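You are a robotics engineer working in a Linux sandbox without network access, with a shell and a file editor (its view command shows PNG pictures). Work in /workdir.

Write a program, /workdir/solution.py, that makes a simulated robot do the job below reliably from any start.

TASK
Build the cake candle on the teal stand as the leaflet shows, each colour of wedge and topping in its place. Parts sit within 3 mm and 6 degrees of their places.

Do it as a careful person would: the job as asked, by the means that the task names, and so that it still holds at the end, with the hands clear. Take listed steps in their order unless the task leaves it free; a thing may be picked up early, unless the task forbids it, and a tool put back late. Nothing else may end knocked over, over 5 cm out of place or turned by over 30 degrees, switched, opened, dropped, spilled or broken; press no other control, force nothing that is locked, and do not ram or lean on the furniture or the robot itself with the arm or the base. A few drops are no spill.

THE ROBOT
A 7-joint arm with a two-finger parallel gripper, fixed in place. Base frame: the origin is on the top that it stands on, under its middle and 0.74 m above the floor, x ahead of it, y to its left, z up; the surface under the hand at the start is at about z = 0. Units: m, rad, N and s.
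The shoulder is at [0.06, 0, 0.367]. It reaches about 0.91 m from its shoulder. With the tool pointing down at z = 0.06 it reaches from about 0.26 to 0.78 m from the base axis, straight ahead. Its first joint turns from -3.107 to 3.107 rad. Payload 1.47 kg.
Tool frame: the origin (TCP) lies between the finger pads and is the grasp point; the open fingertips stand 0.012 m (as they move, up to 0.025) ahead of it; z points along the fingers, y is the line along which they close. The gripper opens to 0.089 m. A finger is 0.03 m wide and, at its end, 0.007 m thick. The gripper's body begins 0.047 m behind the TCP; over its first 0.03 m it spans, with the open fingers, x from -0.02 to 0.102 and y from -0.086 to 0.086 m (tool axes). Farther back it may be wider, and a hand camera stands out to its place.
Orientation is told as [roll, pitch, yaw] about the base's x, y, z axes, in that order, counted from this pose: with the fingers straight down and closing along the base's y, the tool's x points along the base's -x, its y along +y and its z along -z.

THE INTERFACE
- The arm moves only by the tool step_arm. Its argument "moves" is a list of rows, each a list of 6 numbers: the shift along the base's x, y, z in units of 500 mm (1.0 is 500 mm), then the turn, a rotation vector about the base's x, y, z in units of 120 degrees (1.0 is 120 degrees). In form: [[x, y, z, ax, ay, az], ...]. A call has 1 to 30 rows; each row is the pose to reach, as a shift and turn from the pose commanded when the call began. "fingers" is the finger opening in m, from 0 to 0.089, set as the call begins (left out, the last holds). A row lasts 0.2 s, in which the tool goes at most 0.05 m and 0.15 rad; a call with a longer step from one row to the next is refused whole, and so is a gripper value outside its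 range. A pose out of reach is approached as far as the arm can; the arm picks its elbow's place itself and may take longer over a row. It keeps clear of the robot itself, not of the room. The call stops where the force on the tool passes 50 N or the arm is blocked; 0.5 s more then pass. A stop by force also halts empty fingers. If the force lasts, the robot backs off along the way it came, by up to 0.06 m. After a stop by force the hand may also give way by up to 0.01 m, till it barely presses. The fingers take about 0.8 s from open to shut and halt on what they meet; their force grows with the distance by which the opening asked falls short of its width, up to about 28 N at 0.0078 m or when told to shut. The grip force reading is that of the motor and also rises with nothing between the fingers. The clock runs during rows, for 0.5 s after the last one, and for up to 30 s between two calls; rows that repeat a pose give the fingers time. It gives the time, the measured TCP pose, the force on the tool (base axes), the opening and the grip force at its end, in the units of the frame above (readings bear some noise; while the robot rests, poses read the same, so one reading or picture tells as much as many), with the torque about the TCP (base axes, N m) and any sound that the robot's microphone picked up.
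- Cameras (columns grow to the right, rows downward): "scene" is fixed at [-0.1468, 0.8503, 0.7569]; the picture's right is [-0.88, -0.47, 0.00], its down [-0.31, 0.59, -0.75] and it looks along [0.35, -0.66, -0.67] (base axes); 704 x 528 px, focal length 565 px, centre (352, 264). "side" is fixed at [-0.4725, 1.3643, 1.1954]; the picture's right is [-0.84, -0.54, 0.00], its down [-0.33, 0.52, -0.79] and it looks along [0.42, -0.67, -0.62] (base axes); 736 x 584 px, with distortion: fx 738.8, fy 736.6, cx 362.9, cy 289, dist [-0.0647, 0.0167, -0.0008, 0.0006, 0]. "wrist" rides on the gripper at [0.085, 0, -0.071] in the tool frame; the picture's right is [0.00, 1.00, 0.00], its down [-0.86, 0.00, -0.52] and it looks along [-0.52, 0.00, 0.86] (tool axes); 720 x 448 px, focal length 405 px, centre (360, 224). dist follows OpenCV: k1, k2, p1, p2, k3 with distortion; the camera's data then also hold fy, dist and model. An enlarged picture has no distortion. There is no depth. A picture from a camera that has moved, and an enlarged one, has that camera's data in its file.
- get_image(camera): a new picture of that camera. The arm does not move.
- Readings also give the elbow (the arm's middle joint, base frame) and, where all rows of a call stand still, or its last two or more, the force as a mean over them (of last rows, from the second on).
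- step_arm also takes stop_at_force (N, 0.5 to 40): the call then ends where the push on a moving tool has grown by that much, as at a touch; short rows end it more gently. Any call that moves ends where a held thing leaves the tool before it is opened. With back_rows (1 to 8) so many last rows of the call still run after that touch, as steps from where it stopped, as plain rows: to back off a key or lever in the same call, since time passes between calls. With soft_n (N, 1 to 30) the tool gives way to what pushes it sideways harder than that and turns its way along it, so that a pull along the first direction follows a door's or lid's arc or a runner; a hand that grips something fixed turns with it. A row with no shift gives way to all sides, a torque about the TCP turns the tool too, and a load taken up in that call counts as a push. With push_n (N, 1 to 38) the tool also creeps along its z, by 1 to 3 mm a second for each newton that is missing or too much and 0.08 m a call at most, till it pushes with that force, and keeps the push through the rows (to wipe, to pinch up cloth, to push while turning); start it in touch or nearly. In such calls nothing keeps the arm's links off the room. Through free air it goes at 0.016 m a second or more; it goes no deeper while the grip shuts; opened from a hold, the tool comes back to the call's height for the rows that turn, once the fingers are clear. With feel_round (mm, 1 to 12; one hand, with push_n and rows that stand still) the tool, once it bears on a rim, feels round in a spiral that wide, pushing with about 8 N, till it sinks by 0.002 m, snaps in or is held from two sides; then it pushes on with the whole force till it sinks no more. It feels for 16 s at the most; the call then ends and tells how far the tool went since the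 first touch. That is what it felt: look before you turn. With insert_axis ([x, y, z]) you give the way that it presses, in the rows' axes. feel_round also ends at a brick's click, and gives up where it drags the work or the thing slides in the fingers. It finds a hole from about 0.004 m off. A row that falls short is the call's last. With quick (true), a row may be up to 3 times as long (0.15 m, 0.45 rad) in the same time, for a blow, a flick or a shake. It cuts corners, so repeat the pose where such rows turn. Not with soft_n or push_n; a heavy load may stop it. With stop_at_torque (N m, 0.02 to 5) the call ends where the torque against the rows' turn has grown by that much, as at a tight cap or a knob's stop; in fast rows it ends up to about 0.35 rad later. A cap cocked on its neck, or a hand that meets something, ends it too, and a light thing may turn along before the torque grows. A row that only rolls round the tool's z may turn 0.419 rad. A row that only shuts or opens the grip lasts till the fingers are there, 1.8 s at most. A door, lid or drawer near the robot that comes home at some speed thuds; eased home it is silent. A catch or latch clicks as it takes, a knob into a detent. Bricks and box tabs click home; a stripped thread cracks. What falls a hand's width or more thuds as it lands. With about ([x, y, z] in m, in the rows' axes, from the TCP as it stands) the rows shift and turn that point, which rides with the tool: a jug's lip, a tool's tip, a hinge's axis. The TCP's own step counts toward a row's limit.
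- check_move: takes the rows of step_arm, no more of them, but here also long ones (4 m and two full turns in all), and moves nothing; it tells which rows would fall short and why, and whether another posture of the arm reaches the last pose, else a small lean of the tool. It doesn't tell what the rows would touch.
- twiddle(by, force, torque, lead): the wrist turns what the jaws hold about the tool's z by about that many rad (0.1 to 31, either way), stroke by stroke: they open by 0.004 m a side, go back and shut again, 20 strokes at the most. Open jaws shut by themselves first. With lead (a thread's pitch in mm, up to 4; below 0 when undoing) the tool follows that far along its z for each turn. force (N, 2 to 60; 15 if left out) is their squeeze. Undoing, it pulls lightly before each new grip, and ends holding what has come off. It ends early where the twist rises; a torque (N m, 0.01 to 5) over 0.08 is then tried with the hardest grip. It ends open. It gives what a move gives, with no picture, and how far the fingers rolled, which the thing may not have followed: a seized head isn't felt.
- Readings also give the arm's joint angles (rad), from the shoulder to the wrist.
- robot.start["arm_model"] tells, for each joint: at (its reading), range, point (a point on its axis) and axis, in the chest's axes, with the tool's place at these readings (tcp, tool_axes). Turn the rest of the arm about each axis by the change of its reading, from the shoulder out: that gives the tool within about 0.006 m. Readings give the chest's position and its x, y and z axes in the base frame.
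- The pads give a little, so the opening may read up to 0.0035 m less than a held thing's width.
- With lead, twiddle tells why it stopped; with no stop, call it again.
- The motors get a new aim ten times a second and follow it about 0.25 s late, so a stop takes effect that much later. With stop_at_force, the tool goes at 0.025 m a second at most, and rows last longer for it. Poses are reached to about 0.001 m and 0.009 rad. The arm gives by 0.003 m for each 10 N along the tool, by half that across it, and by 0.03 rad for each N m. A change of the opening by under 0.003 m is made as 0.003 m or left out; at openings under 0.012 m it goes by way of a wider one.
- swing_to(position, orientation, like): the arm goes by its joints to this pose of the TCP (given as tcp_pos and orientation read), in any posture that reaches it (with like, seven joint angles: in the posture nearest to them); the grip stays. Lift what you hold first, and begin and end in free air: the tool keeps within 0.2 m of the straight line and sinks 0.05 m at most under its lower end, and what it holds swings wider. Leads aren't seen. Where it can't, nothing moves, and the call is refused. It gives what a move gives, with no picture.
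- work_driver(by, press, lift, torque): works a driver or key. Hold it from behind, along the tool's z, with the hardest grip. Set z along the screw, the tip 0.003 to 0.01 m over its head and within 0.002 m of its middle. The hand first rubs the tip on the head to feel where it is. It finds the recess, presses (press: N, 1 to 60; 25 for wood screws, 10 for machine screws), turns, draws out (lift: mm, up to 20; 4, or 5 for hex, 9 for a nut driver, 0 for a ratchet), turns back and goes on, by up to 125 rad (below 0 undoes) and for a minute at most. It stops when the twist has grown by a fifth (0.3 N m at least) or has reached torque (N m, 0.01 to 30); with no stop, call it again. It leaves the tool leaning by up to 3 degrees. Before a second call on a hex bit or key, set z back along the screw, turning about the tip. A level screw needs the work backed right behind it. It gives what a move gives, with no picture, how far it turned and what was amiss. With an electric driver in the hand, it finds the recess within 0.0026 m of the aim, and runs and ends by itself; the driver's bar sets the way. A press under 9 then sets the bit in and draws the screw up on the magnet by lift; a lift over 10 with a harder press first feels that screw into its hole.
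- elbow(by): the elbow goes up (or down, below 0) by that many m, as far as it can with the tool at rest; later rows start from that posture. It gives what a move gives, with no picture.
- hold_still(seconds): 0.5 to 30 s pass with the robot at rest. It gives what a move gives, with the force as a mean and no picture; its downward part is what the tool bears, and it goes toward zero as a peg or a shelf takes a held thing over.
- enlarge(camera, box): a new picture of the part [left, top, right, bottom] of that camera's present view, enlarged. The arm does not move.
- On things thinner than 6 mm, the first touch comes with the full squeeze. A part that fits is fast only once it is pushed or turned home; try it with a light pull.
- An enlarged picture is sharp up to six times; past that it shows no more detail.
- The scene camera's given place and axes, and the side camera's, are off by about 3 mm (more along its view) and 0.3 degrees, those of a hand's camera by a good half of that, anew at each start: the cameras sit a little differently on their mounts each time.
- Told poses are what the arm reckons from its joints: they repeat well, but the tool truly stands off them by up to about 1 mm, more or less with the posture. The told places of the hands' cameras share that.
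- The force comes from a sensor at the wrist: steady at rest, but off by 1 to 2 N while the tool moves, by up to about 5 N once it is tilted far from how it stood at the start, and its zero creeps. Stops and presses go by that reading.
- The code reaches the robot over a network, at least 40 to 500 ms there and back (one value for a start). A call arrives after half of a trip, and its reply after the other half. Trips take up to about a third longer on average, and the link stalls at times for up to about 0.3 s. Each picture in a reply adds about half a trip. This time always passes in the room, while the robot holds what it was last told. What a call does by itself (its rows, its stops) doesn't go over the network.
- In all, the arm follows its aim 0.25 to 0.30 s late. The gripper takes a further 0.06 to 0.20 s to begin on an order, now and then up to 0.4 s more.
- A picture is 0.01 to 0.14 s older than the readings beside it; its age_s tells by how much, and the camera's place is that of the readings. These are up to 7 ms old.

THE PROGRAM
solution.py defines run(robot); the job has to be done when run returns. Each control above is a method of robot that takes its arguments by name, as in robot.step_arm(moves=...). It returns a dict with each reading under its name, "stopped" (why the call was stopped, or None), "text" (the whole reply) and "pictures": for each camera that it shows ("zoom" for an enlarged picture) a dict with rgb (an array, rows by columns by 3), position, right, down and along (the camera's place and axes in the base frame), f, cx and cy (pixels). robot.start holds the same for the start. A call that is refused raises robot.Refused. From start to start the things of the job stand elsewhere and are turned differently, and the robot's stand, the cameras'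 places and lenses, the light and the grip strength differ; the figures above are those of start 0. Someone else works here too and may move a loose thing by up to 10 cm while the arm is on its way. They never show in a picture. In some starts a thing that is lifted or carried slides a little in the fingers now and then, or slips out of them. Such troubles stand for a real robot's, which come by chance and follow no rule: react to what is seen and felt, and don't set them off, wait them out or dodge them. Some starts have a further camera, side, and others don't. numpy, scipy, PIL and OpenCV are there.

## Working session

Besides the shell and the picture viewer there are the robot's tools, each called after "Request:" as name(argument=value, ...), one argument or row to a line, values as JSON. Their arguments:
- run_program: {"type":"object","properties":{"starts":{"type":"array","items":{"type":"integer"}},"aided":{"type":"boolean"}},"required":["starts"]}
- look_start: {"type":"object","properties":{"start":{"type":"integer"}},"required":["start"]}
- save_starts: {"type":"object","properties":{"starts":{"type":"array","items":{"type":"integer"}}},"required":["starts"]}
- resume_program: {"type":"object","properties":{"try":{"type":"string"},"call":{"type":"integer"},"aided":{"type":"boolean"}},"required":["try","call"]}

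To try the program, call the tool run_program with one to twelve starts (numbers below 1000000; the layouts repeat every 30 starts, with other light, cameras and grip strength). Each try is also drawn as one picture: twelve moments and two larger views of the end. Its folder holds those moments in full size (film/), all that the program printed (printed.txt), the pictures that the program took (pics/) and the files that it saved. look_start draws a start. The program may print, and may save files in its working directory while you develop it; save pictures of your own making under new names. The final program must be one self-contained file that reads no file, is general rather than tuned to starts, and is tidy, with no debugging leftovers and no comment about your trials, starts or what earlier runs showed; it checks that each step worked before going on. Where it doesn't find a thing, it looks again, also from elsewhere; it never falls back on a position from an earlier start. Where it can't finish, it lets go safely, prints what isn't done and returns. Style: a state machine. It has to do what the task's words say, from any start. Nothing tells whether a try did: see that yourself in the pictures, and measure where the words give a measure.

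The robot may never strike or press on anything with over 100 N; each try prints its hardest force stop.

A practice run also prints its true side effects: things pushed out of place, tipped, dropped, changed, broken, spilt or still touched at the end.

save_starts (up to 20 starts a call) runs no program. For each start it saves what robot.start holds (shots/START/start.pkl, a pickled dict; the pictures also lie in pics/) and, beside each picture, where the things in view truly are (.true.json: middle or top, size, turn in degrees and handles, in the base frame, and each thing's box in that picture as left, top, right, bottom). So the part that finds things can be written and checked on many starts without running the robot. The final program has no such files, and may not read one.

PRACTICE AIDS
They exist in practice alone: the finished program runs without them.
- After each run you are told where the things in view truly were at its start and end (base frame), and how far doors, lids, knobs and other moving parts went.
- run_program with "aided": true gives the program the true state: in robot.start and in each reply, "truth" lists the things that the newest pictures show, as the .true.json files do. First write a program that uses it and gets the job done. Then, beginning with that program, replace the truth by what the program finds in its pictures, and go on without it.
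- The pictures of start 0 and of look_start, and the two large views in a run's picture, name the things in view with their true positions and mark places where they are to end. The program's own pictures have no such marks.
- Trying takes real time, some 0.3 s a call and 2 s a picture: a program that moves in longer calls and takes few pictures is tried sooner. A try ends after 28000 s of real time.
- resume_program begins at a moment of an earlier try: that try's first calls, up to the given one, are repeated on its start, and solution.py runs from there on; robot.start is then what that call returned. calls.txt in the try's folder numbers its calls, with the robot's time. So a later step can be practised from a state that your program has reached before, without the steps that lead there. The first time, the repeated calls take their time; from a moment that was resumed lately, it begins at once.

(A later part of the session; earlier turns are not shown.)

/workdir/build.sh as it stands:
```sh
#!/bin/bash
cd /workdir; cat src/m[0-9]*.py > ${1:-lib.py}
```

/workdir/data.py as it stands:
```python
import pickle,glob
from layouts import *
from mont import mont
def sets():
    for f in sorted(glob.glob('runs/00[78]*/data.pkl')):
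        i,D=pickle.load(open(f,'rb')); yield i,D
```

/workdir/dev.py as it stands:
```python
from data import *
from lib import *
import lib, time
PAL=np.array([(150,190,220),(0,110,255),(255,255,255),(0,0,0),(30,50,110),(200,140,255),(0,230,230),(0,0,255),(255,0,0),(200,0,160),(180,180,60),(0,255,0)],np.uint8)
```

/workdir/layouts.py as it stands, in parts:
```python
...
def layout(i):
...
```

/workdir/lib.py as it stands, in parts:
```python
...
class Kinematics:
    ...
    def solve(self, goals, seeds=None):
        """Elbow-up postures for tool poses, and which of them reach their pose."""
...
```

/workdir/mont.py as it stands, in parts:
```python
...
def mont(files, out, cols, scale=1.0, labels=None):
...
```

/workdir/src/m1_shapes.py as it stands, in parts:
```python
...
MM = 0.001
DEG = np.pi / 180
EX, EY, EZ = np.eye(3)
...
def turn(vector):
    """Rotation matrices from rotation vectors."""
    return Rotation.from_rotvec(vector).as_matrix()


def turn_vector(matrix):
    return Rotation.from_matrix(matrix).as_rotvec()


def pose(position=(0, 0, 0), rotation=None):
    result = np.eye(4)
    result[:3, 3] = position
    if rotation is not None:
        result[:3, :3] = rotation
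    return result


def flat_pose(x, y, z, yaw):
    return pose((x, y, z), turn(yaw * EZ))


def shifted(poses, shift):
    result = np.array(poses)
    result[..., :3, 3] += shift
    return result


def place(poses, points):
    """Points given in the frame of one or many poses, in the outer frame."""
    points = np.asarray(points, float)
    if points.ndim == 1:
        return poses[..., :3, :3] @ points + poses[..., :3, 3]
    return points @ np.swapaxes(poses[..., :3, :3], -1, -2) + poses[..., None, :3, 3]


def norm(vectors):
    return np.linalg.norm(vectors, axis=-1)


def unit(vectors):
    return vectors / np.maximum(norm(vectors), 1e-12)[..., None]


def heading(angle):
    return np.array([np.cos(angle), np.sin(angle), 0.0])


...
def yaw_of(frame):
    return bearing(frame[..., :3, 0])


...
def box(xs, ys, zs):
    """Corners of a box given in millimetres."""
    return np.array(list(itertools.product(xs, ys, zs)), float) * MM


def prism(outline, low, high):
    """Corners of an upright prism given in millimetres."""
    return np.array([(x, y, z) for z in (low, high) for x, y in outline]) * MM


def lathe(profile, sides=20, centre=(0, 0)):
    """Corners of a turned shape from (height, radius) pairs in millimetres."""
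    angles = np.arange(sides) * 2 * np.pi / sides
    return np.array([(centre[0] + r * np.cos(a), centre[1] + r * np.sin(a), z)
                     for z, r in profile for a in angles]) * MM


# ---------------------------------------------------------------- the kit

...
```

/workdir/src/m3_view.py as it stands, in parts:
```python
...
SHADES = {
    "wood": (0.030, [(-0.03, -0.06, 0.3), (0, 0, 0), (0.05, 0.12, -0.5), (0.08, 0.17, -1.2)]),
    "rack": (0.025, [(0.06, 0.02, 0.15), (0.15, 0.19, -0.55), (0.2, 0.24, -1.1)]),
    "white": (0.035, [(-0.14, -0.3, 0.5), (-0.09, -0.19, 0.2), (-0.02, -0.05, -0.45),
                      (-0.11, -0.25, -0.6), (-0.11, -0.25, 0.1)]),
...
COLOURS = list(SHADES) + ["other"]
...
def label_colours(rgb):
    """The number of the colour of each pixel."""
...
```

View /workdir/tmp/a.png

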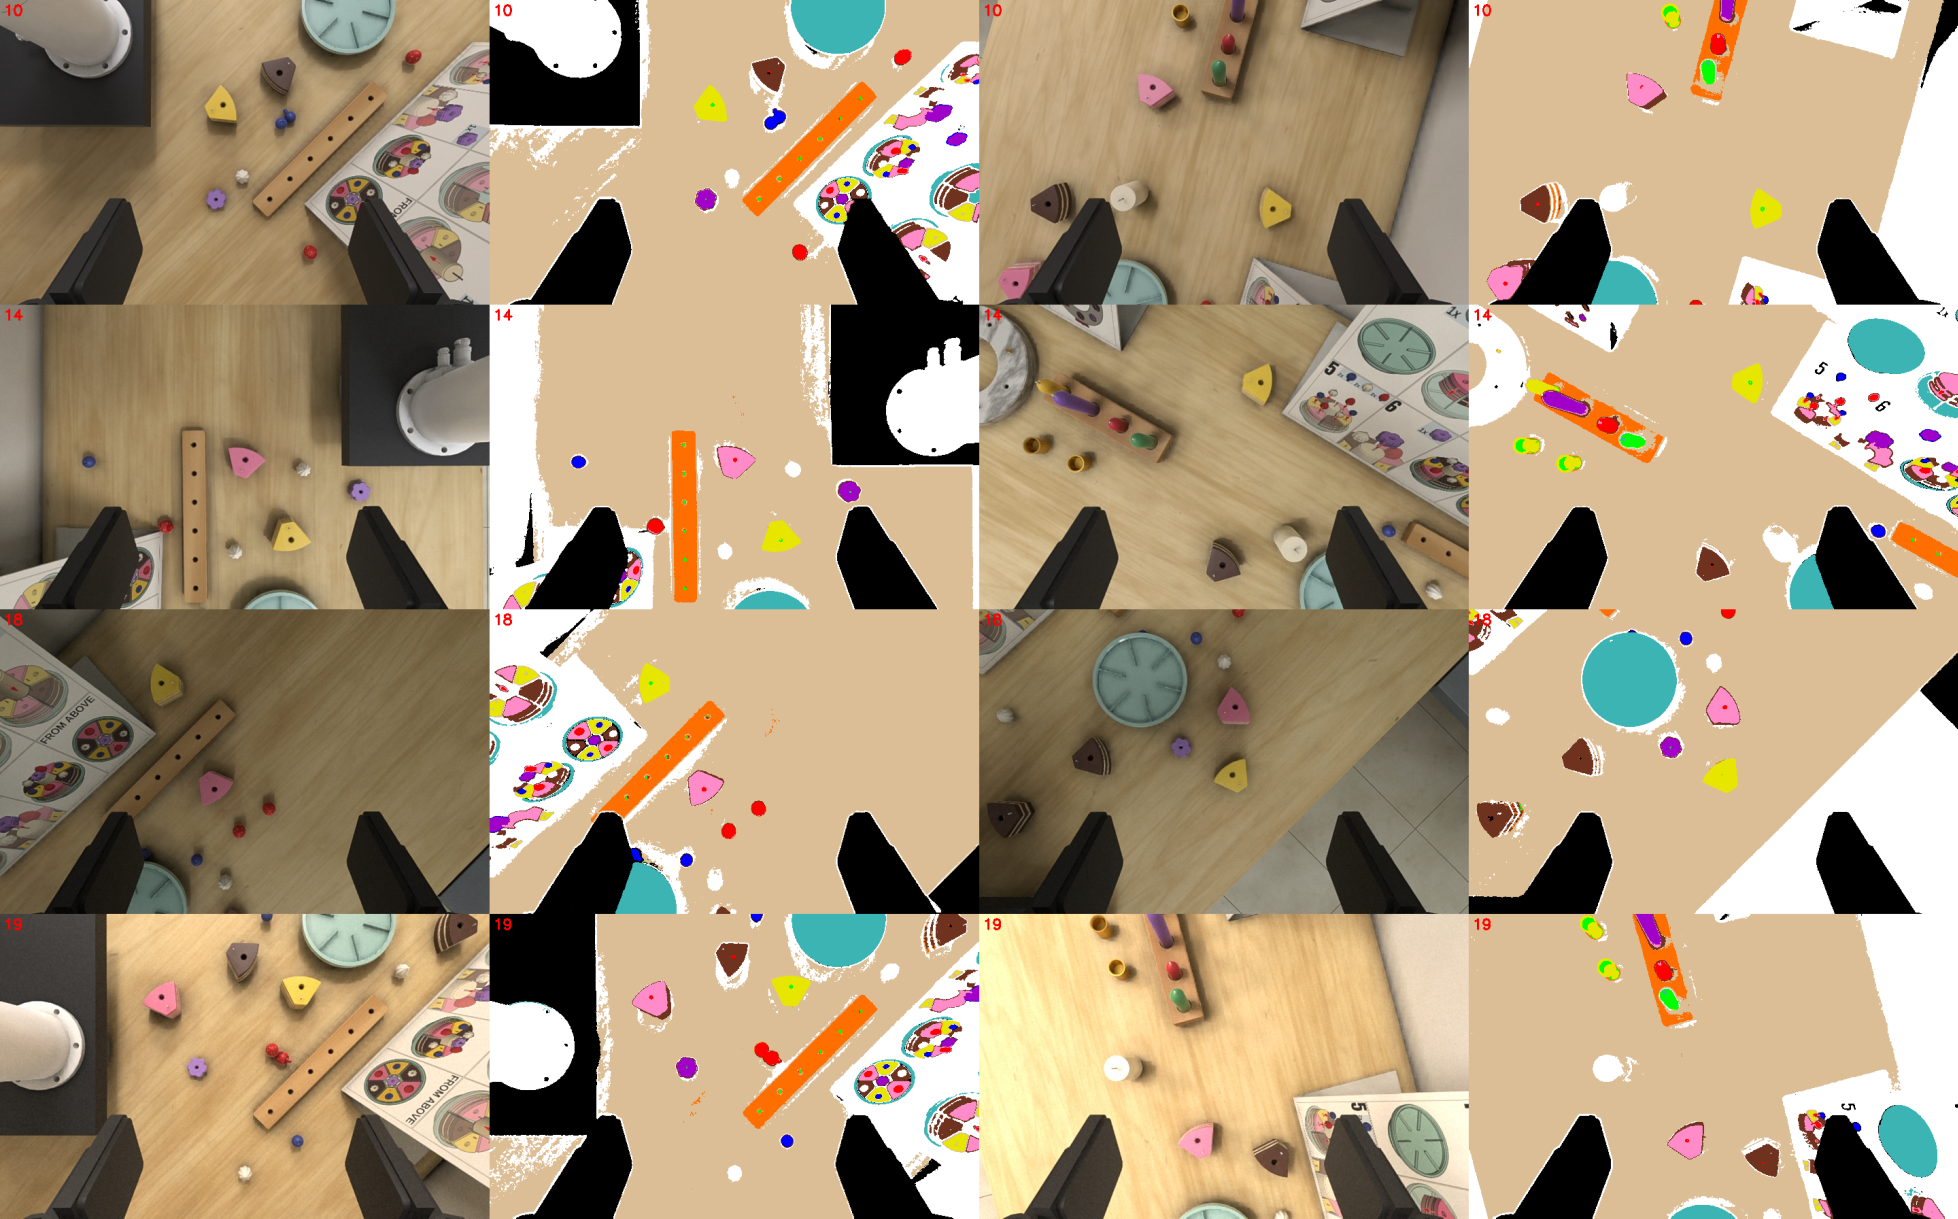

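```bash
cd /workdir && python3 - <<'E'
import re
s=open('src/m1_shapes.py').read()
i=s.index('# ---------------------------------------------------------------- the kit')
s=s[:i]+'''def grid(*axes):
    """All points whose coordinates come from the given lists."""
    return np.stack(np.meshgrid(*axes, indexing="ij"), -1).reshape(-1, len(axes))


def span(reach, step):
    count = round(reach / step)
    return np.arange(-count, count + 1) * step


def circle(count):
    return np.arange(count) * 2 * np.pi / count


def skin(corners, step):
    """Points about a step apart on the surface of a convex piece."""
    points = []
    for a, b, c in corners[ConvexHull(corners).simplices]:
        count = int(max(norm(a - b), norm(b - c), norm(c - a)) / step * 1.5) + 2
        shares = grid(*[np.linspace(0, 1, count)] * 2)
        points.append(a + shares[shares.sum(1) < 1.001] @ [b - a, c - a])
    points = np.vstack([corners] + points)
    return points[np.unique(np.round(points / step), axis=0, return_index=True)[1]]


# ---------------------------------------------------------------- the kit

@dataclass(eq=False)
class Kind:
    """A sort of thing.  Its frame has z up its axis and the origin at its foot."""
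    name: str
    family: str
    colour: str
    solids: list        # convex pieces that make up its bulk
    painted: list       # convex pieces, or flat faces, that show its colour
    holes: tuple = ()   # flat circles that show dark
    rests: tuple = ()   # rotation vectors of the ways it can lie on a table
    turns: int = 1      # how many times a turn about its axis repeats it; 0 if round
    count: int = 1
    grain: float = 2 * MM

    @functools.cached_property
    def corners(self):
        return np.vstack(self.solids)

    @functools.cached_property
    def middle(self):
        return (self.solids[0].min(0) + self.solids[0].max(0)) / 2

    @functools.cached_property
    def radius(self):
        return norm(self.corners - self.middle).max()

    @functools.cached_property
    def walls(self):
        return [np.unique(ConvexHull(s).equations.round(6), axis=0) for s in self.solids]

    @functools.cached_property
    def cloud(self):
        return np.vstack([skin(solid, self.grain) for solid in self.solids])

    def resting(self, spot, rotation, height=0.0):
        """The frame in which it is turned so and lies with its middle over a spot."""
        origin = np.r_[spot[:2], 0] - rotation @ self.middle
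        origin[2] = height - (self.corners @ rotation[2]).min()
        return pose(origin, rotation)


@dataclass(eq=False)
class Thing:
    kind: Kind
    frame: np.ndarray

    @property
    def middle(self):
        return place(self.frame, self.kind.middle)


WEDGE_OUTLINE = [(-23.8, -9.5), (-23.8, 9.5), (-22.0, 11.3)] + [
    (71 * np.cos(a) - 46.8, 71 * np.sin(a)) for a in np.linspace(27.6, -27.6, 9) * DEG
] + [(-22.0, -11.3)]
WEDGE_HOLE = np.array([6.0, 0, 40]) * MM
WEDGE_RESTS = (90 * DEG * heading(30 * DEG), -90 * DEG * heading(-30 * DEG),
               90 * DEG * EY, -90 * DEG * EY, 169.5 * DEG * EY)
PEG_LENGTH = 8.9 * MM
PEG = lathe([(0, 2.5), (1, 3.4), (9.5, 3.4)], 12)
STRAWBERRY = lathe([(8.9, 7.5), (11, 10), (15, 11.3), (19, 11.3), (24.2, 10.4), (28.7, 8.3),
                    (32.2, 5.8), (34.4, 3), (35, 1)])
BLUEBERRY = lathe([(8.8, 5), (9.8, 7), (12, 8.8), (15, 9.9), (17.8, 10.2), (20.6, 9.9),
                   (23.6, 8.6), (26.4, 6), (27.4, 3.5)])
SWIRL = lathe([(8.8, 9.2), (12.6, 11.6), (19.6, 10.5), (24.6, 7.5), (29, 3.9), (33, 1)], 16)
CANDLE_HEIGHT = 72 * MM
PETALS = [lathe([(0, 7.5), (11.8, 7.5), (13, 6.3)], 14, 10 * heading(a)[:2]) for a in circle(6)]


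def tilts(*degrees):
    return tuple(d * DEG * EY for d in degrees)


def wedge_kind(colour):
    return Kind(colour + " wedge", "wedge", colour,
                [prism(WEDGE_OUTLINE, 0, 40), lathe([(40, 1.2), (47, 1.2)], 6, (-14.5, 0))],
                [prism(WEDGE_OUTLINE, 40, 40)], [lathe([(38.4, 4.2)], 16, (6, 0))],
                WEDGE_RESTS, count=2)


def topping_kind(name, colour, body, rests):
    return Kind(name, "topping", colour, [body, PEG], [body, PEG], rests=rests, turns=0, count=2)


KINDS = {kind.name: kind for kind in (
    wedge_kind("pink"), wedge_kind("brown"), wedge_kind("yellow"),
    Kind("candle", "candle", "white",
         [lathe([(0, 21), (72, 21)], 28), lathe([(72, 1.3), (90, 1.3)], 6)],
         [lathe([(72, 21)], 28)], rests=tilts(90), turns=0),
    topping_kind("strawberry", "red", STRAWBERRY, tilts(122)),
    topping_kind("blueberry", "blue", BLUEBERRY, tilts(82, 127)),
    topping_kind("cream swirl", "white", SWIRL, tilts(53, 128)),
    Kind("flower", "flower", "purple", [np.vstack(PETALS)],
         PETALS + [lathe([(0, 12), (13, 12)], 6)], turns=6),
)}

STAND_FLOOR = 30 * MM
STAND_PLATE = lathe([(24, 80), (36, 80)], 60)
STAND = Kind("stand", "stand", "teal", [STAND_PLATE, lathe([(0, 50), (24, 50)])], [STAND_PLATE],
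             turns=0, grain=3 * MM)
RACK_HOLES = np.array([(x, 0, 18) for x in range(-125, 126, 50)]) * MM
RACK_BAR = box((-150, 150), (-20, 20), (0, 18))
RACK = Kind("rack", "rack", "rack", [RACK_BAR], [RACK_BAR[1::2]],
            [lathe([(-1.6, 4.2)], 16) + hole for hole in RACK_HOLES], turns=2, grain=3 * MM)
LEAFLET_FACE = np.array([(x, y, z) for x in (-210, 210) for y, z in ((0, 0), (141, 265))]) * MM
LEAFLET = Kind("leaflet", "leaflet", "white",
               [np.vstack([LEAFLET_FACE, box((-210, 210), (193,), (0,))])], [LEAFLET_FACE],
               grain=5 * MM)
WALL_BEHIND_LEAFLET = 0.19
'''
s=s.replace("angles = np.arange(sides) * 2 * np.pi / sides\n    return np.array([(centre[0] + r * np.cos(a), centre[1] + r * np.sin(a), z)\n                     for z, r in profile for a in angles]) * MM\n\n\n","return np.array([(centre[0] + r * np.cos(a), centre[1] + r * np.sin(a), z)\n                     for z, r in profile for a in circle(sides)]) * MM\n\n\n")
open('src/m1_shapes.py','w').write(s)
s=open('src/m3_view.py').read()
s=s.replace('''    "wood": (0.030, [(-0.03, -0.06, 0.3), (0, 0, 0), (0.05, 0.12, -0.5), (0.08, 0.17, -1.2)]),''','''    "wood": (0.030, [(-0.03, -0.06, 0.3), (0, 0, 0), (0.05, 0.12, -0.5), (0.08, 0.17, -1.2),
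                     (0, 0, -1.2), (0, 0, 0)]),''').replace("(-0.02, -0.05, -0.45)","(-0.04, -0.11, -0.4)")
s+='''

class View:
    """A picture of the wrist camera, with the colour of each pixel."""

    def __init__(self, picture, mount):
        axes = np.array([picture[name] for name in ("right", "down", "along")]).T
        self.told = pose(picture["position"], turn(turn_vector(axes)))
        self.camera = self.told @ mount
        self.focal = picture["f"]
        self.centre = np.array([picture["cx"], picture["cy"]]) - 0.5
        self.rgb = np.ascontiguousarray(picture["rgb"])
        self.size = np.array(self.rgb.shape[1::-1])
        self.labels = label_colours(self.rgb)
        black = cv2.morphologyEx(self.mask("black"), cv2.MORPH_OPEN, np.ones((25, 25)))
        near = cv2.dilate(black, np.ones((41, 41))) & self.mask("black")
        self.shielded = cv2.dilate(near, np.ones((7, 7)))

    @property
    def eye(self):
        return self.camera[:3, 3]

    def mask(self, *colours):
        return np.isin(self.labels, [COLOURS.index(c) for c in colours]).astype(np.uint8)

    def depth(self, points):
        return np.maximum((points - self.eye) @ self.camera[:3, 2], 5 * MM)

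    def project(self, points):
        across = (points - self.eye) @ self.camera[:3, :2]
        return self.centre + self.focal * across / self.depth(points)[..., None]

    def on_level(self, pixels, height):
        """Where the rays through pixels meet a level."""
        rays = (pixels - self.centre) / self.focal @ self.camera[:3, :2].T + self.camera[:3, 2]
        return self.eye + rays * (height - self.eye[2]) / np.minimum(rays[..., 2:], -0.05)

    def pick(self, image, pixels):
        cell = np.clip(np.rint(pixels), 0, self.size - 1).astype(int)
        return image[cell[..., 1], cell[..., 0]]

    def frames(self, pixels, border=3):
        return np.all((pixels > border) & (pixels < self.size - 1 - border), -1)

    def shows(self, pixels):
        """Whether pixels are in the picture and not on the fingers or the robot's plate."""
        return self.frames(pixels) & (self.pick(self.shielded, pixels) == 0)

    def hides(self, things, points):
        """Whether any of the things stands between the camera and each point."""
        hidden = np.zeros(len(points), bool)
        for thing in things:
            inverse = np.linalg.inv(thing.frame)
            eye, ends = place(inverse, self.eye), place(inverse, points)
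            near = norm(np.cross(unit(ends - eye), thing.kind.middle - eye)) < thing.kind.radius
            for walls in thing.kind.walls if near.any() else ():
                outside = walls[:, :3] @ eye + walls[:, 3] - 0.7 * MM
                rate = (ends[near] - eye) @ walls[:, :3].T + 1e-12
                enter = np.where(rate < 0, -outside / rate, 0).max(1)
                leave = np.where(rate > 0, -outside / rate, 1).min(1)
                hidden[near] |= enter < np.minimum(leave, 1 - 2 * MM / norm(ends[near] - eye))
        return hidden

    def polygon(self, corners):
        """The corners that bound a convex piece in the picture, in order, and their pixels."""
        pixels = self.project(corners)
        order = cv2.convexHull(pixels.astype(np.float32), returnPoints=False)[:, 0]
        return corners[order], pixels[order]

    def outline(self, frame, pieces, count):
        """Points along the joint outline of convex pieces, their pixels and outward normals."""
        polygons = [self.polygon(place(frame, piece)) for piece in pieces]
        sides = [np.roll(pixels, -1, 0) - pixels for _, pixels in polygons]
        normals = [unit(side[:, ::-1] * (1, -1)) for side in sides]
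        step = max(sum(norm(side).sum() for side in sides) / count, 1.0)
        found = []
        for k, (corners, _) in enumerate(polygons):
            ends = np.r_[0, np.cumsum(norm(sides[k]))]
            along = np.interp(np.arange(step / 2, ends[-1], step), ends, np.arange(len(ends)))
            side = along.astype(int)
            points = corners[side] + (along - side)[:, None] * (
                np.roll(corners, -1, 0) - corners)[side]
            pixels = self.project(points)
            free = np.ones(len(points), bool)
            for other, (_, bounds) in enumerate(polygons):
                if other != k:
                    free &= (pixels @ normals[other].T
                             - np.sum(bounds * normals[other], 1)).max(1) > 0.7
            found.append((points[free], pixels[free], normals[k][side][free]))
        return [np.concatenate(column) for column in zip(*found)]

    def paint(self, things, margin):
        """A mask of the pixels that the things cover."""
        image = np.zeros(self.labels.shape, np.uint8)
        for thing in things:
            for solid in thing.kind.solids:
                pixels = self.polygon(place(thing.frame, solid))[1]
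                cv2.fillConvexPoly(image, np.clip(pixels, -3e4, 3e4).round().astype(np.int32), 1)
        return cv2.dilate(image, np.ones((2 * margin + 1,) * 2))


# ---------------------------------------------------------------- fitting shapes to pictures

def match(kind, frame, views, others=(), shifts=np.zeros((1, 3)), slack=1.5 * MM, held=False):
    """For each shift of a frame and each view: the share of the outline that is in sight,
    and how much more of the kind's colour lies just inside it than just outside."""
    middle = place(frame, kind.middle)
    sights, scores = np.zeros((2, len(shifts), len(views)))
    for k, view in enumerate(views):
        gap = max(slack * view.focal / view.depth(middle), 1.5)
        moves = (view.project(middle + shifts) - view.project(middle))[:, None]
        shares = []
        for pieces, side in ((kind.painted, -1), (kind.solids, 1)):
            points, pixels, normals = view.outline(frame, pieces, 60)
            samples = pixels + side * gap * normals + moves
            seen = view.frames(samples) if held else view.shows(samples)
            seen &= ~view.hides(others, points)
            if side > 0:
                alike = [other for other in others if other.kind.colour == kind.colour]
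                seen &= ~view.hides(alike, view.on_level(pixels + gap * normals, 0))
            coloured = view.pick(view.labels, samples) == COLOURS.index(kind.colour)
            shares.append((coloured & seen).sum(1) / (seen.sum(1) + 1))
            if side < 0:
                sights[:, k] = seen.sum(1) / max(len(points), 1)
        scores[:, k] = shares[0] - shares[1]
    return sights, scores


def agreement(sights, scores):
    """One score for all views, which is lower where little was in sight."""
    return np.sum(sights * scores, -1) / np.maximum(sights.sum(-1) + 0.05, 0.7)


def best_match(kind, frames, views, others, shifts, **options):
    """The shifted frame that agrees best with the views, and its score."""
    scores = np.array([agreement(*match(kind, frame, views, others, shifts, **options))
                       for frame in frames])
    best = np.argmax(scores.max(1))
    plateau = scores[best] > scores[best].max() - 0.02
    return shifted(frames[best], shifts[plateau].mean(0)), scores[best].max()


def edges(thing, view, others, reach, held=False):
    """Colour edges near a thing's outline: points of the outline, how many pixels each
    moves across it for a shift in space, how far off the edge lies, and how clear it is."""
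    kind = thing.kind
    found = [view.outline(thing.frame, kind.painted, 160)]
    if (view.eye - thing.middle) @ thing.frame[:3, 2] > 0:
        found += [view.outline(thing.frame, [hole], 20) for hole in kind.holes]
    points, pixels, normals = (np.concatenate(column) for column in zip(*found))
    seen = (view.frames(pixels, 6) if held else view.shows(pixels)) & ~view.hides(others, points)
    if seen.sum() < 8:
        return np.zeros((0, 3)), np.zeros((0, 3)), np.zeros(0), np.zeros(0)
    points, pixels, normals = points[seen], pixels[seen], normals[seen]
    offsets = span(reach + 1.5, 0.5)
    samples = pixels[:, None] + offsets[:, None] * normals[:, None]
    beside = normals[:, None, ::-1] * (1, -1)
    profile = sum(cv2.remap(view.rgb, (samples + k * beside).astype(np.float32), None,
                            cv2.INTER_LINEAR).astype(float) for k in (-1, 0, 1)) / 3
    change = profile[:, 4:] - profile[:, :-4]
    contrast = norm(change - 0.6 * change.mean(2, keepdims=True))
    offsets = offsets[2:-2]
    peaks = (contrast[:, 1:-1] >= contrast[:, :-2]) & (contrast[:, 1:-1] > contrast[:, 2:])
    merit = peaks * np.sqrt(contrast[:, 1:-1]) * np.exp(-0.5 * (offsets[1:-1] / reach) ** 2)
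    rows, peak = np.arange(len(points)), merit.argmax(1) + 1
    before, top, after = (contrast[rows, peak + k] for k in (-1, 0, 1))
    offset = offsets[peak] + 0.25 * np.clip(
        (after - before) / np.maximum(2 * top - before - after, 1e-6), -1, 1)
    clear = np.clip((top - 4) / 12, 0, 1) * (merit.max(1) > 0)
    outward = np.sum(normals * (pixels - view.centre), 1, keepdims=True)
    slopes = np.hstack([view.focal * normals, -outward]) @ view.camera[:3, :3].T
    return points, slopes / view.depth(points)[:, None], offset, clear


def twist(frame, centre, motion):
    """A frame after a shift and a turn about a centre, six numbers in all."""
    rotation = turn(motion[3:])
    return pose(centre + motion[:3] - rotation @ centre, rotation) @ frame


def robust_step(slopes, offsets, weights, so_far):
    """Least squares that heeds outliers little, for unknowns of unit spread."""
    step, trust = np.zeros(len(so_far)), weights
    for spread in (1.5, 1.0, 0.7, 0.7):
        trust = weights / (1 + ((offsets - slopes @ step) / spread) ** 2)
        weighted = slopes.T * trust
        step = np.linalg.solve(weighted @ slopes + np.eye(len(step)), weighted @ offsets - so_far)
    return step, trust


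def freedom(shifts=(), turns=()):
    """The motions a fit may make, each as long as it is likely."""
    return np.array([np.r_[s, 0, 0, 0] for s in shifts] + [np.r_[0, 0, 0, t] for t in turns]).T


def refine(thing, views, others, motions, held=False):
    """Moves a thing onto the edges in the views; tells what share of its outline found one."""
    start, centre = thing.frame, thing.middle
    amounts = np.zeros(motions.shape[1])
    for reach in (4, 3, 2, 2):
        points, slopes, offsets, clear = (np.concatenate(column) for column in zip(
            *[edges(thing, view, others, reach, held) for view in views]))
        slopes = np.hstack([slopes, np.cross(points - thing.middle, slopes)]) @ motions
        step, trust = robust_step(slopes, offsets, clear, amounts)
        amounts += step
        thing.frame = twist(start, centre, motions @ amounts)
    return trust.sum() / max(len(trust), 30)
'''
open('src/m3_view.py','w').write(s)
E
./build.sh
cat >> dev.py <<'E'
import cv2
def views_of(D,tags=None,mount=np.eye(4)): return [View(d['pic'],mount) for d in D if d['tag']!='scene' and (tags is None or d['tag'] in tags)]
def draw(view,things,crop=None,z=1,half=60,lab=False):
    im=(PAL[view.labels] if lab else view.rgb[:,:,::-1]).copy(); o=np.zeros(2)
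    if crop is not None:
        o=np.round(view.project(crop))-half
        im=cv2.warpAffine(im,np.array([[1,0,-o[0]],[0,1,-o[1]]],float),(2*half,2*half))
    im=cv2.resize(im,None,fx=z,fy=z,interpolation=cv2.INTER_CUBIC) if z!=1 else im
    for t in things:
        for pcs in [t.kind.painted]+[[h] for h in t.kind.holes]:
            for u in view.outline(t.frame,pcs,70 if pcs is t.kind.painted else 12)[1]:
                u=(u-o+.5)*z-.5
                if abs(u).max()<5000: cv2.circle(im,tuple(np.round(u).astype(int).tolist()),1 if z>1 else 0,(0,255,0),-1)
    return im
def true_things(i):
    L=layout(i); out=[]
    for n,p,yaw,tilt,h in L['parts']:
        out.append(Thing(KINDS[n],flat_pose(p[0],p[1],0,yaw) if tilt<5 else KINDS[n].resting(p,turn(yaw*EZ)@turn(tilt*DEG*EY))))
    return out,Thing(STAND,L['stand']),Thing(RACK,L['rack'])
FLAT=freedom([.005*EX,.005*EY],[.1*EZ])
E
cat > tmp/a.py <<'E'
import sys; sys.path.insert(0,'.')
from dev import *
ims=[];lab=[]
for i,D in sets():
    P,S,R=true_things(i)
    if i not in(10,18,19): continue
    for d in D:
        if d['tag'] not in KINDS: continue
        v=View(d['pic'],np.eye(4)); t=min(P,key=lambda t:norm((t.middle-d['tool'][:3,3])[:2])); others=[o for o in P+[S,R] if o is not t]
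        t0=time.time(); T=Thing(t.kind,t.frame)
        f,sc=best_match(t.kind,[t.frame],[v],others,grid(span(.006,.001),span(.006,.001),[0])); T.frame=f; t1=time.time()
        q=refine(T,[v],others,FLAT)
        print(i,d['tag'],'%.2f %.2f'%(sc,q),((f-t.frame)[:2,3]*1e3).round(1),((T.frame-t.frame)[:2,3]*1e3).round(1),round((yaw_of(T.frame)-yaw_of(t.frame))/DEG,1),'%.3f %.3f'%(t1-t0,time.time()-t1))
        ims.append(draw(v,[T],T.middle,2.5,half=75))
mont(ims,'tmp/a.png',5)
E
python3 tmp/a.py
```

```text
10 flower 0.90 0.69 [-0.2  0.6] [-0.5  0.3] -0.9 0.006 0.013
10 cream swirl 0.80 0.41 [-1.  0.] [-0.6  0.3] -1.9 0.008 0.012
10 blueberry 0.80 0.70 [ 2. -2.] [ 2.1 -3.6] -0.4 0.008 0.011
10 brown wedge 0.94 0.54 [-1.  -1.3] [-0.8 -1. ] 0.4 0.005 0.011
10 candle 0.92 0.34 [-2.  -3.5] [-2.6 -4.1] -0.3 0.005 0.010
10 cream swirl 0.91 0.44 [1. 0.] [ 0.6 -0.8] -0.3 0.005 0.009
10 pink wedge 0.94 0.64 [-0.4 -1.8] [-0.2 -1.3] -0.9 0.005 0.011
10 brown wedge 0.94 0.63 [ 0.5 -1.5] [ 0.4 -1.2] 0.1 0.006 0.012
18 yellow wedge 0.94 0.67 [-2.5  1.5] [-2.9  1.2] -0.6 0.005 0.011
18 flower 0.90 0.65 [-2.7  0.7] [-2.6  1.1] 0.7 0.006 0.014
18 cream swirl 0.87 0.39 [-4.  0.] [-4.2  0. ] -2.4 0.005 0.010
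18 strawberry 0.93 0.66 [-2.5  0. ] [-2.6 -0.1] -1.1 0.005 0.010
18 blueberry 0.69 0.43 [0.5 1.5] [-0.1  1. ] 3.5 0.008 0.010
18 brown wedge 0.92 0.61 [ 0.  -0.6] [ 0.4 -0.5] 0.4 0.005 0.011
18 cream swirl 0.83 0.41 [ 1. -2.] [ 1.2 -2. ] 4.3 0.005 0.010
18 candle 0.94 0.35 [-1.   1.5] [-0.6  1.6] 1.0 0.005 0.010
19 strawberry 0.70 0.38 [0. 0.] [-2.8 -1.4] 7.5 0.008 0.012
19 strawberry 0.89 0.67 [0.3 0.7] [-0.1  0.7] -0.4 0.006 0.011
19 cream swirl 0.89 0.48 [0. 2.] [-0.2  1.5] 0.9 0.005 0.010
19 brown wedge 0.89 0.59 [0.3 0.7] [0.6 0.6] 0.6 0.005 0.011
```

View /workdir/tmp/a.png

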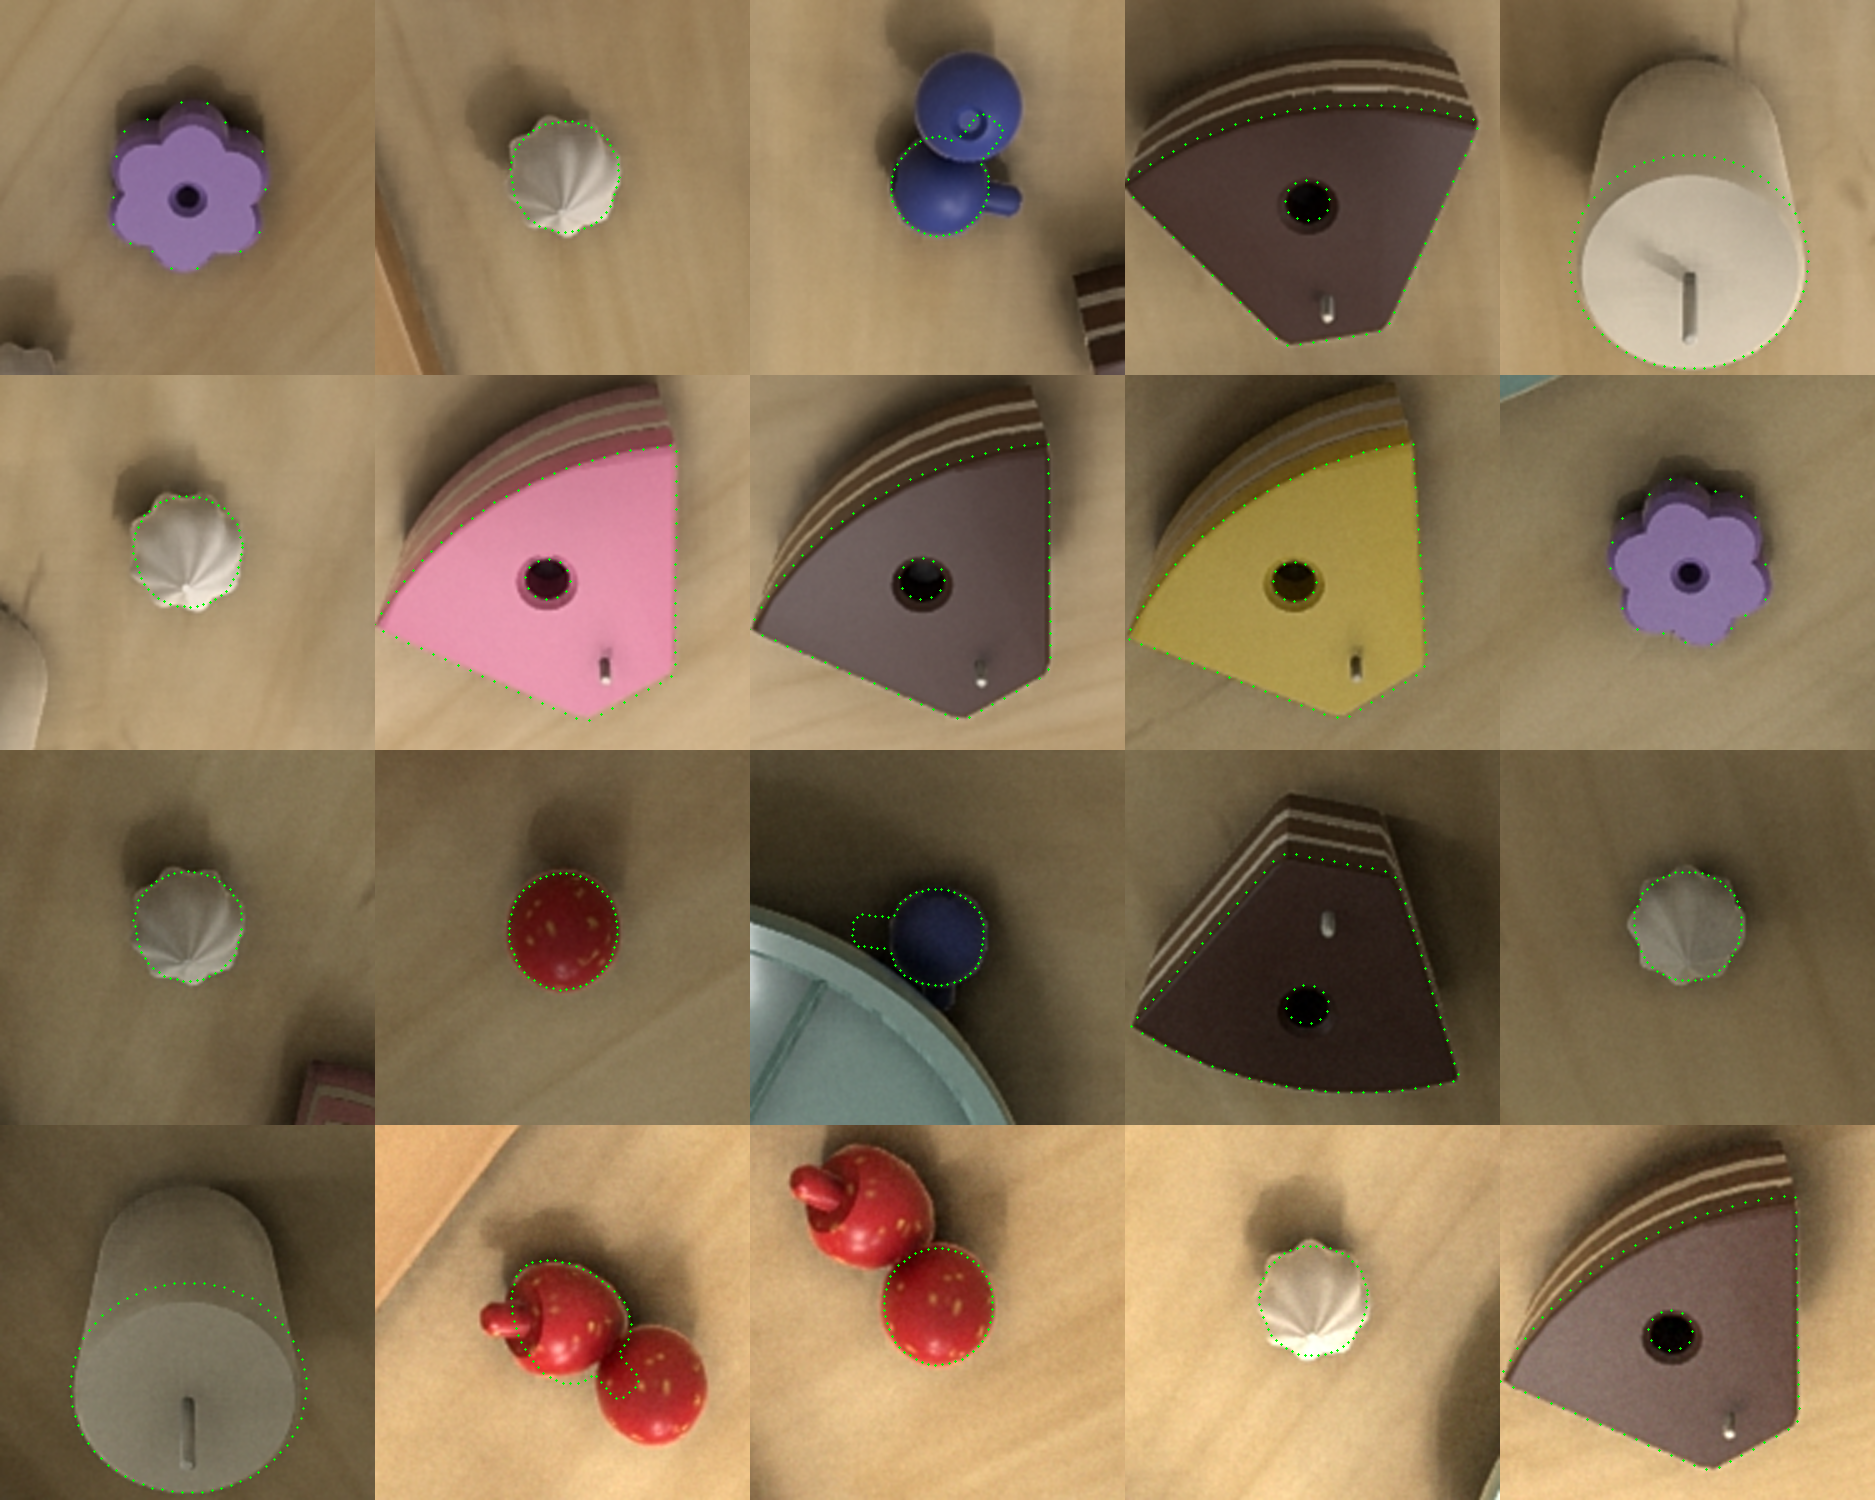

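```bash
cd /workdir && cat >> src/m3_view.py <<'E'


def calibrate(stand, views):
    """How the camera truly sits on the hand, from views of the stand from several sides."""
    spreads = np.array([10, 10, 0.5] + [1.5] * 3 + [3] * 3) * MM
    amounts, start = np.zeros(9), stand.frame
    for reach in (6, 4, 3, 2, 2):
        blocks = []
        for view in views:
            points, slopes, offsets, clear = edges(stand, view, (), reach)
            seen_from = np.hstack([slopes @ view.told[:3, :3],
                                   np.cross(points - view.eye, slopes) @ view.told[:3, :3]])
            blocks.append((np.hstack([slopes, -seen_from]) * spreads, offsets, 0.03 * clear))
        amounts += robust_step(*(np.concatenate(column) for column in zip(*blocks)), amounts)[0]
        shift, offset, lean = (amounts * spreads).reshape(3, 3)
        stand.frame, mount = shifted(start, shift), pose(offset, turn(lean))
        for view in views:
            view.camera = view.told @ mount
    return mount
E
./build.sh
cat > tmp/a.py <<'E'
import sys; sys.path.insert(0,'.')
from dev import *
ims=[];lab=[]
for i,D in sets():
    P,S,R=true_things(i); f0=S.frame
    V=views_of(D,['survey','stand']); m=calibrate(S,V)
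    res=[]
    for v in V:
        p,sl,o,c=edges(S,v,(),2)
        if len(p)>60:
            st,_=robust_step(np.c_[sl[:,:2]*.001,norm(sl)*.001]*10,o,c,np.zeros(3)); res.append((st*10).round(1).tolist())
    print(i,((S.frame-f0)[:3,3]*1e3).round(1),(m[:3,3]*1e3).round(1),(turn_vector(m[:3,:3])*1e3).round(1),res)
    if i in(10,18):
        for v in views_of(D,None,m)[8:]:
            if v.shows(v.project(place(S.frame,STAND_PLATE))).mean()>.7: ims.append(draw(v,[S],S.middle,1.4,half=170))
mont(ims[:8],'tmp/a.png',4)
E
python3 tmp/a.py
```

```text
1 [-0.7 -0.3 -0.1] [-0.3 -1.1 -2.4] [-0.4  0.4  1.7] [[-0.8, 0.0, -0.3], [-0.9, 1.3, -0.8], [-0.4, 1.8, -1.1], [0.1, -0.2, -1.0], [0.1, 0.1, -0.0], [0.3, -0.1, -0.2], [-0.2, -0.1, -0.1]]
5 [ 0.2  0.1 -0.2] [-0.7  0.5 -1.3] [ 0.1 -1.4  0.2] [[-0.0, 0.3, -0.4], [1.0, -0.6, -0.6], [0.0, 0.0, -0.1], [-0.1, -0.1, -0.1], [-0.1, 0.0, -0.1]]
7 [-0.2  0.2 -0.2] [ 0.6 -1.  -2.7] [1.7 1.1 0.2] [[-0.6, 0.2, -0.3], [0.5, -0.2, -0.7], [-0.0, -0.1, -0.1], [0.1, 0.1, -0.1], [0.1, 0.2, -0.2]]
10 [-0.4 -1.2 -0.1] [-0.7  0.4 -0.3] [ 0.2  1.4 -0.1] [[-0.1, -0.6, -0.3], [1.2, 0.8, -1.1], [0.6, 0.7, -0.4], [0.6, -1.2, -0.6], [0.2, -0.2, 0.1], [-0.2, 0.1, -0.1], [-0.2, 0.2, -0.2]]
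14 [ 0.9 -0.2 -0.1] [-0.6 -0.4 -0.6] [ 0.8 -0.3  0.4] [[0.5, 0.3, 0.2], [0.0, 0.3, 0.2], [0.8, 0.6, -0.5], [0.9, -0.0, 0.0], [0.1, 0.1, -0.2], [0.2, 0.2, -0.2], [-0.0, -0.2, -0.1]]
16 [ 0.1  0.3 -0.1] [-0.7  1.2  0.6] [ 1.6 -1.4 -0.6] [[0.1, 0.1, -0.1], [-3.7, 6.0, 3.9], [1.2, 0.4, -0.3], [1.1, -0.3, -0.4], [-0.3, 0.2, 0.0], [-0.1, -0.0, 0.0], [0.0, -0.0, -0.1]]
18 [-0.9  0.5 -0.2] [-0.  -0.6 -1.2] [2.5 0.9 0.6] [[0.1, -0.4, -0.3], [0.5, 1.0, -0.7], [-0.0, 0.0, -0.1], [-0.1, 0.1, -0.1], [0.2, -0.1, 0.0]]
19 [ 0.5 -0.6 -0. ] [ 0.  -0.5 -1.8] [-1.3  0.1  0.5] [[-0.0, 0.3, -0.3], [0.8, 0.6, -1.2], [1.0, 1.1, -1.2], [1.2, -0.9, -0.4], [-0.1, -0.2, -0.0], [0.0, 0.0, -0.0], [-0.0, 0.2, -0.1]]
24 [-1.9  2.1 -0.1] [-0.8  0.3 -0.9] [-0.9 -0.6  0.5] [[-0.2, 0.0, -0.2], [-0.9, 1.6, -1.5], [0.4, 0.4, -0.4], [0.5, -0.1, -0.2], [5.5, 9.1, 7.1], [0.3, 1.9, -0.8], [0.7, -0.4, 0.2], [-3.1, -0.9, 0.1], [-0.1, 0.4, -0.1]]
```

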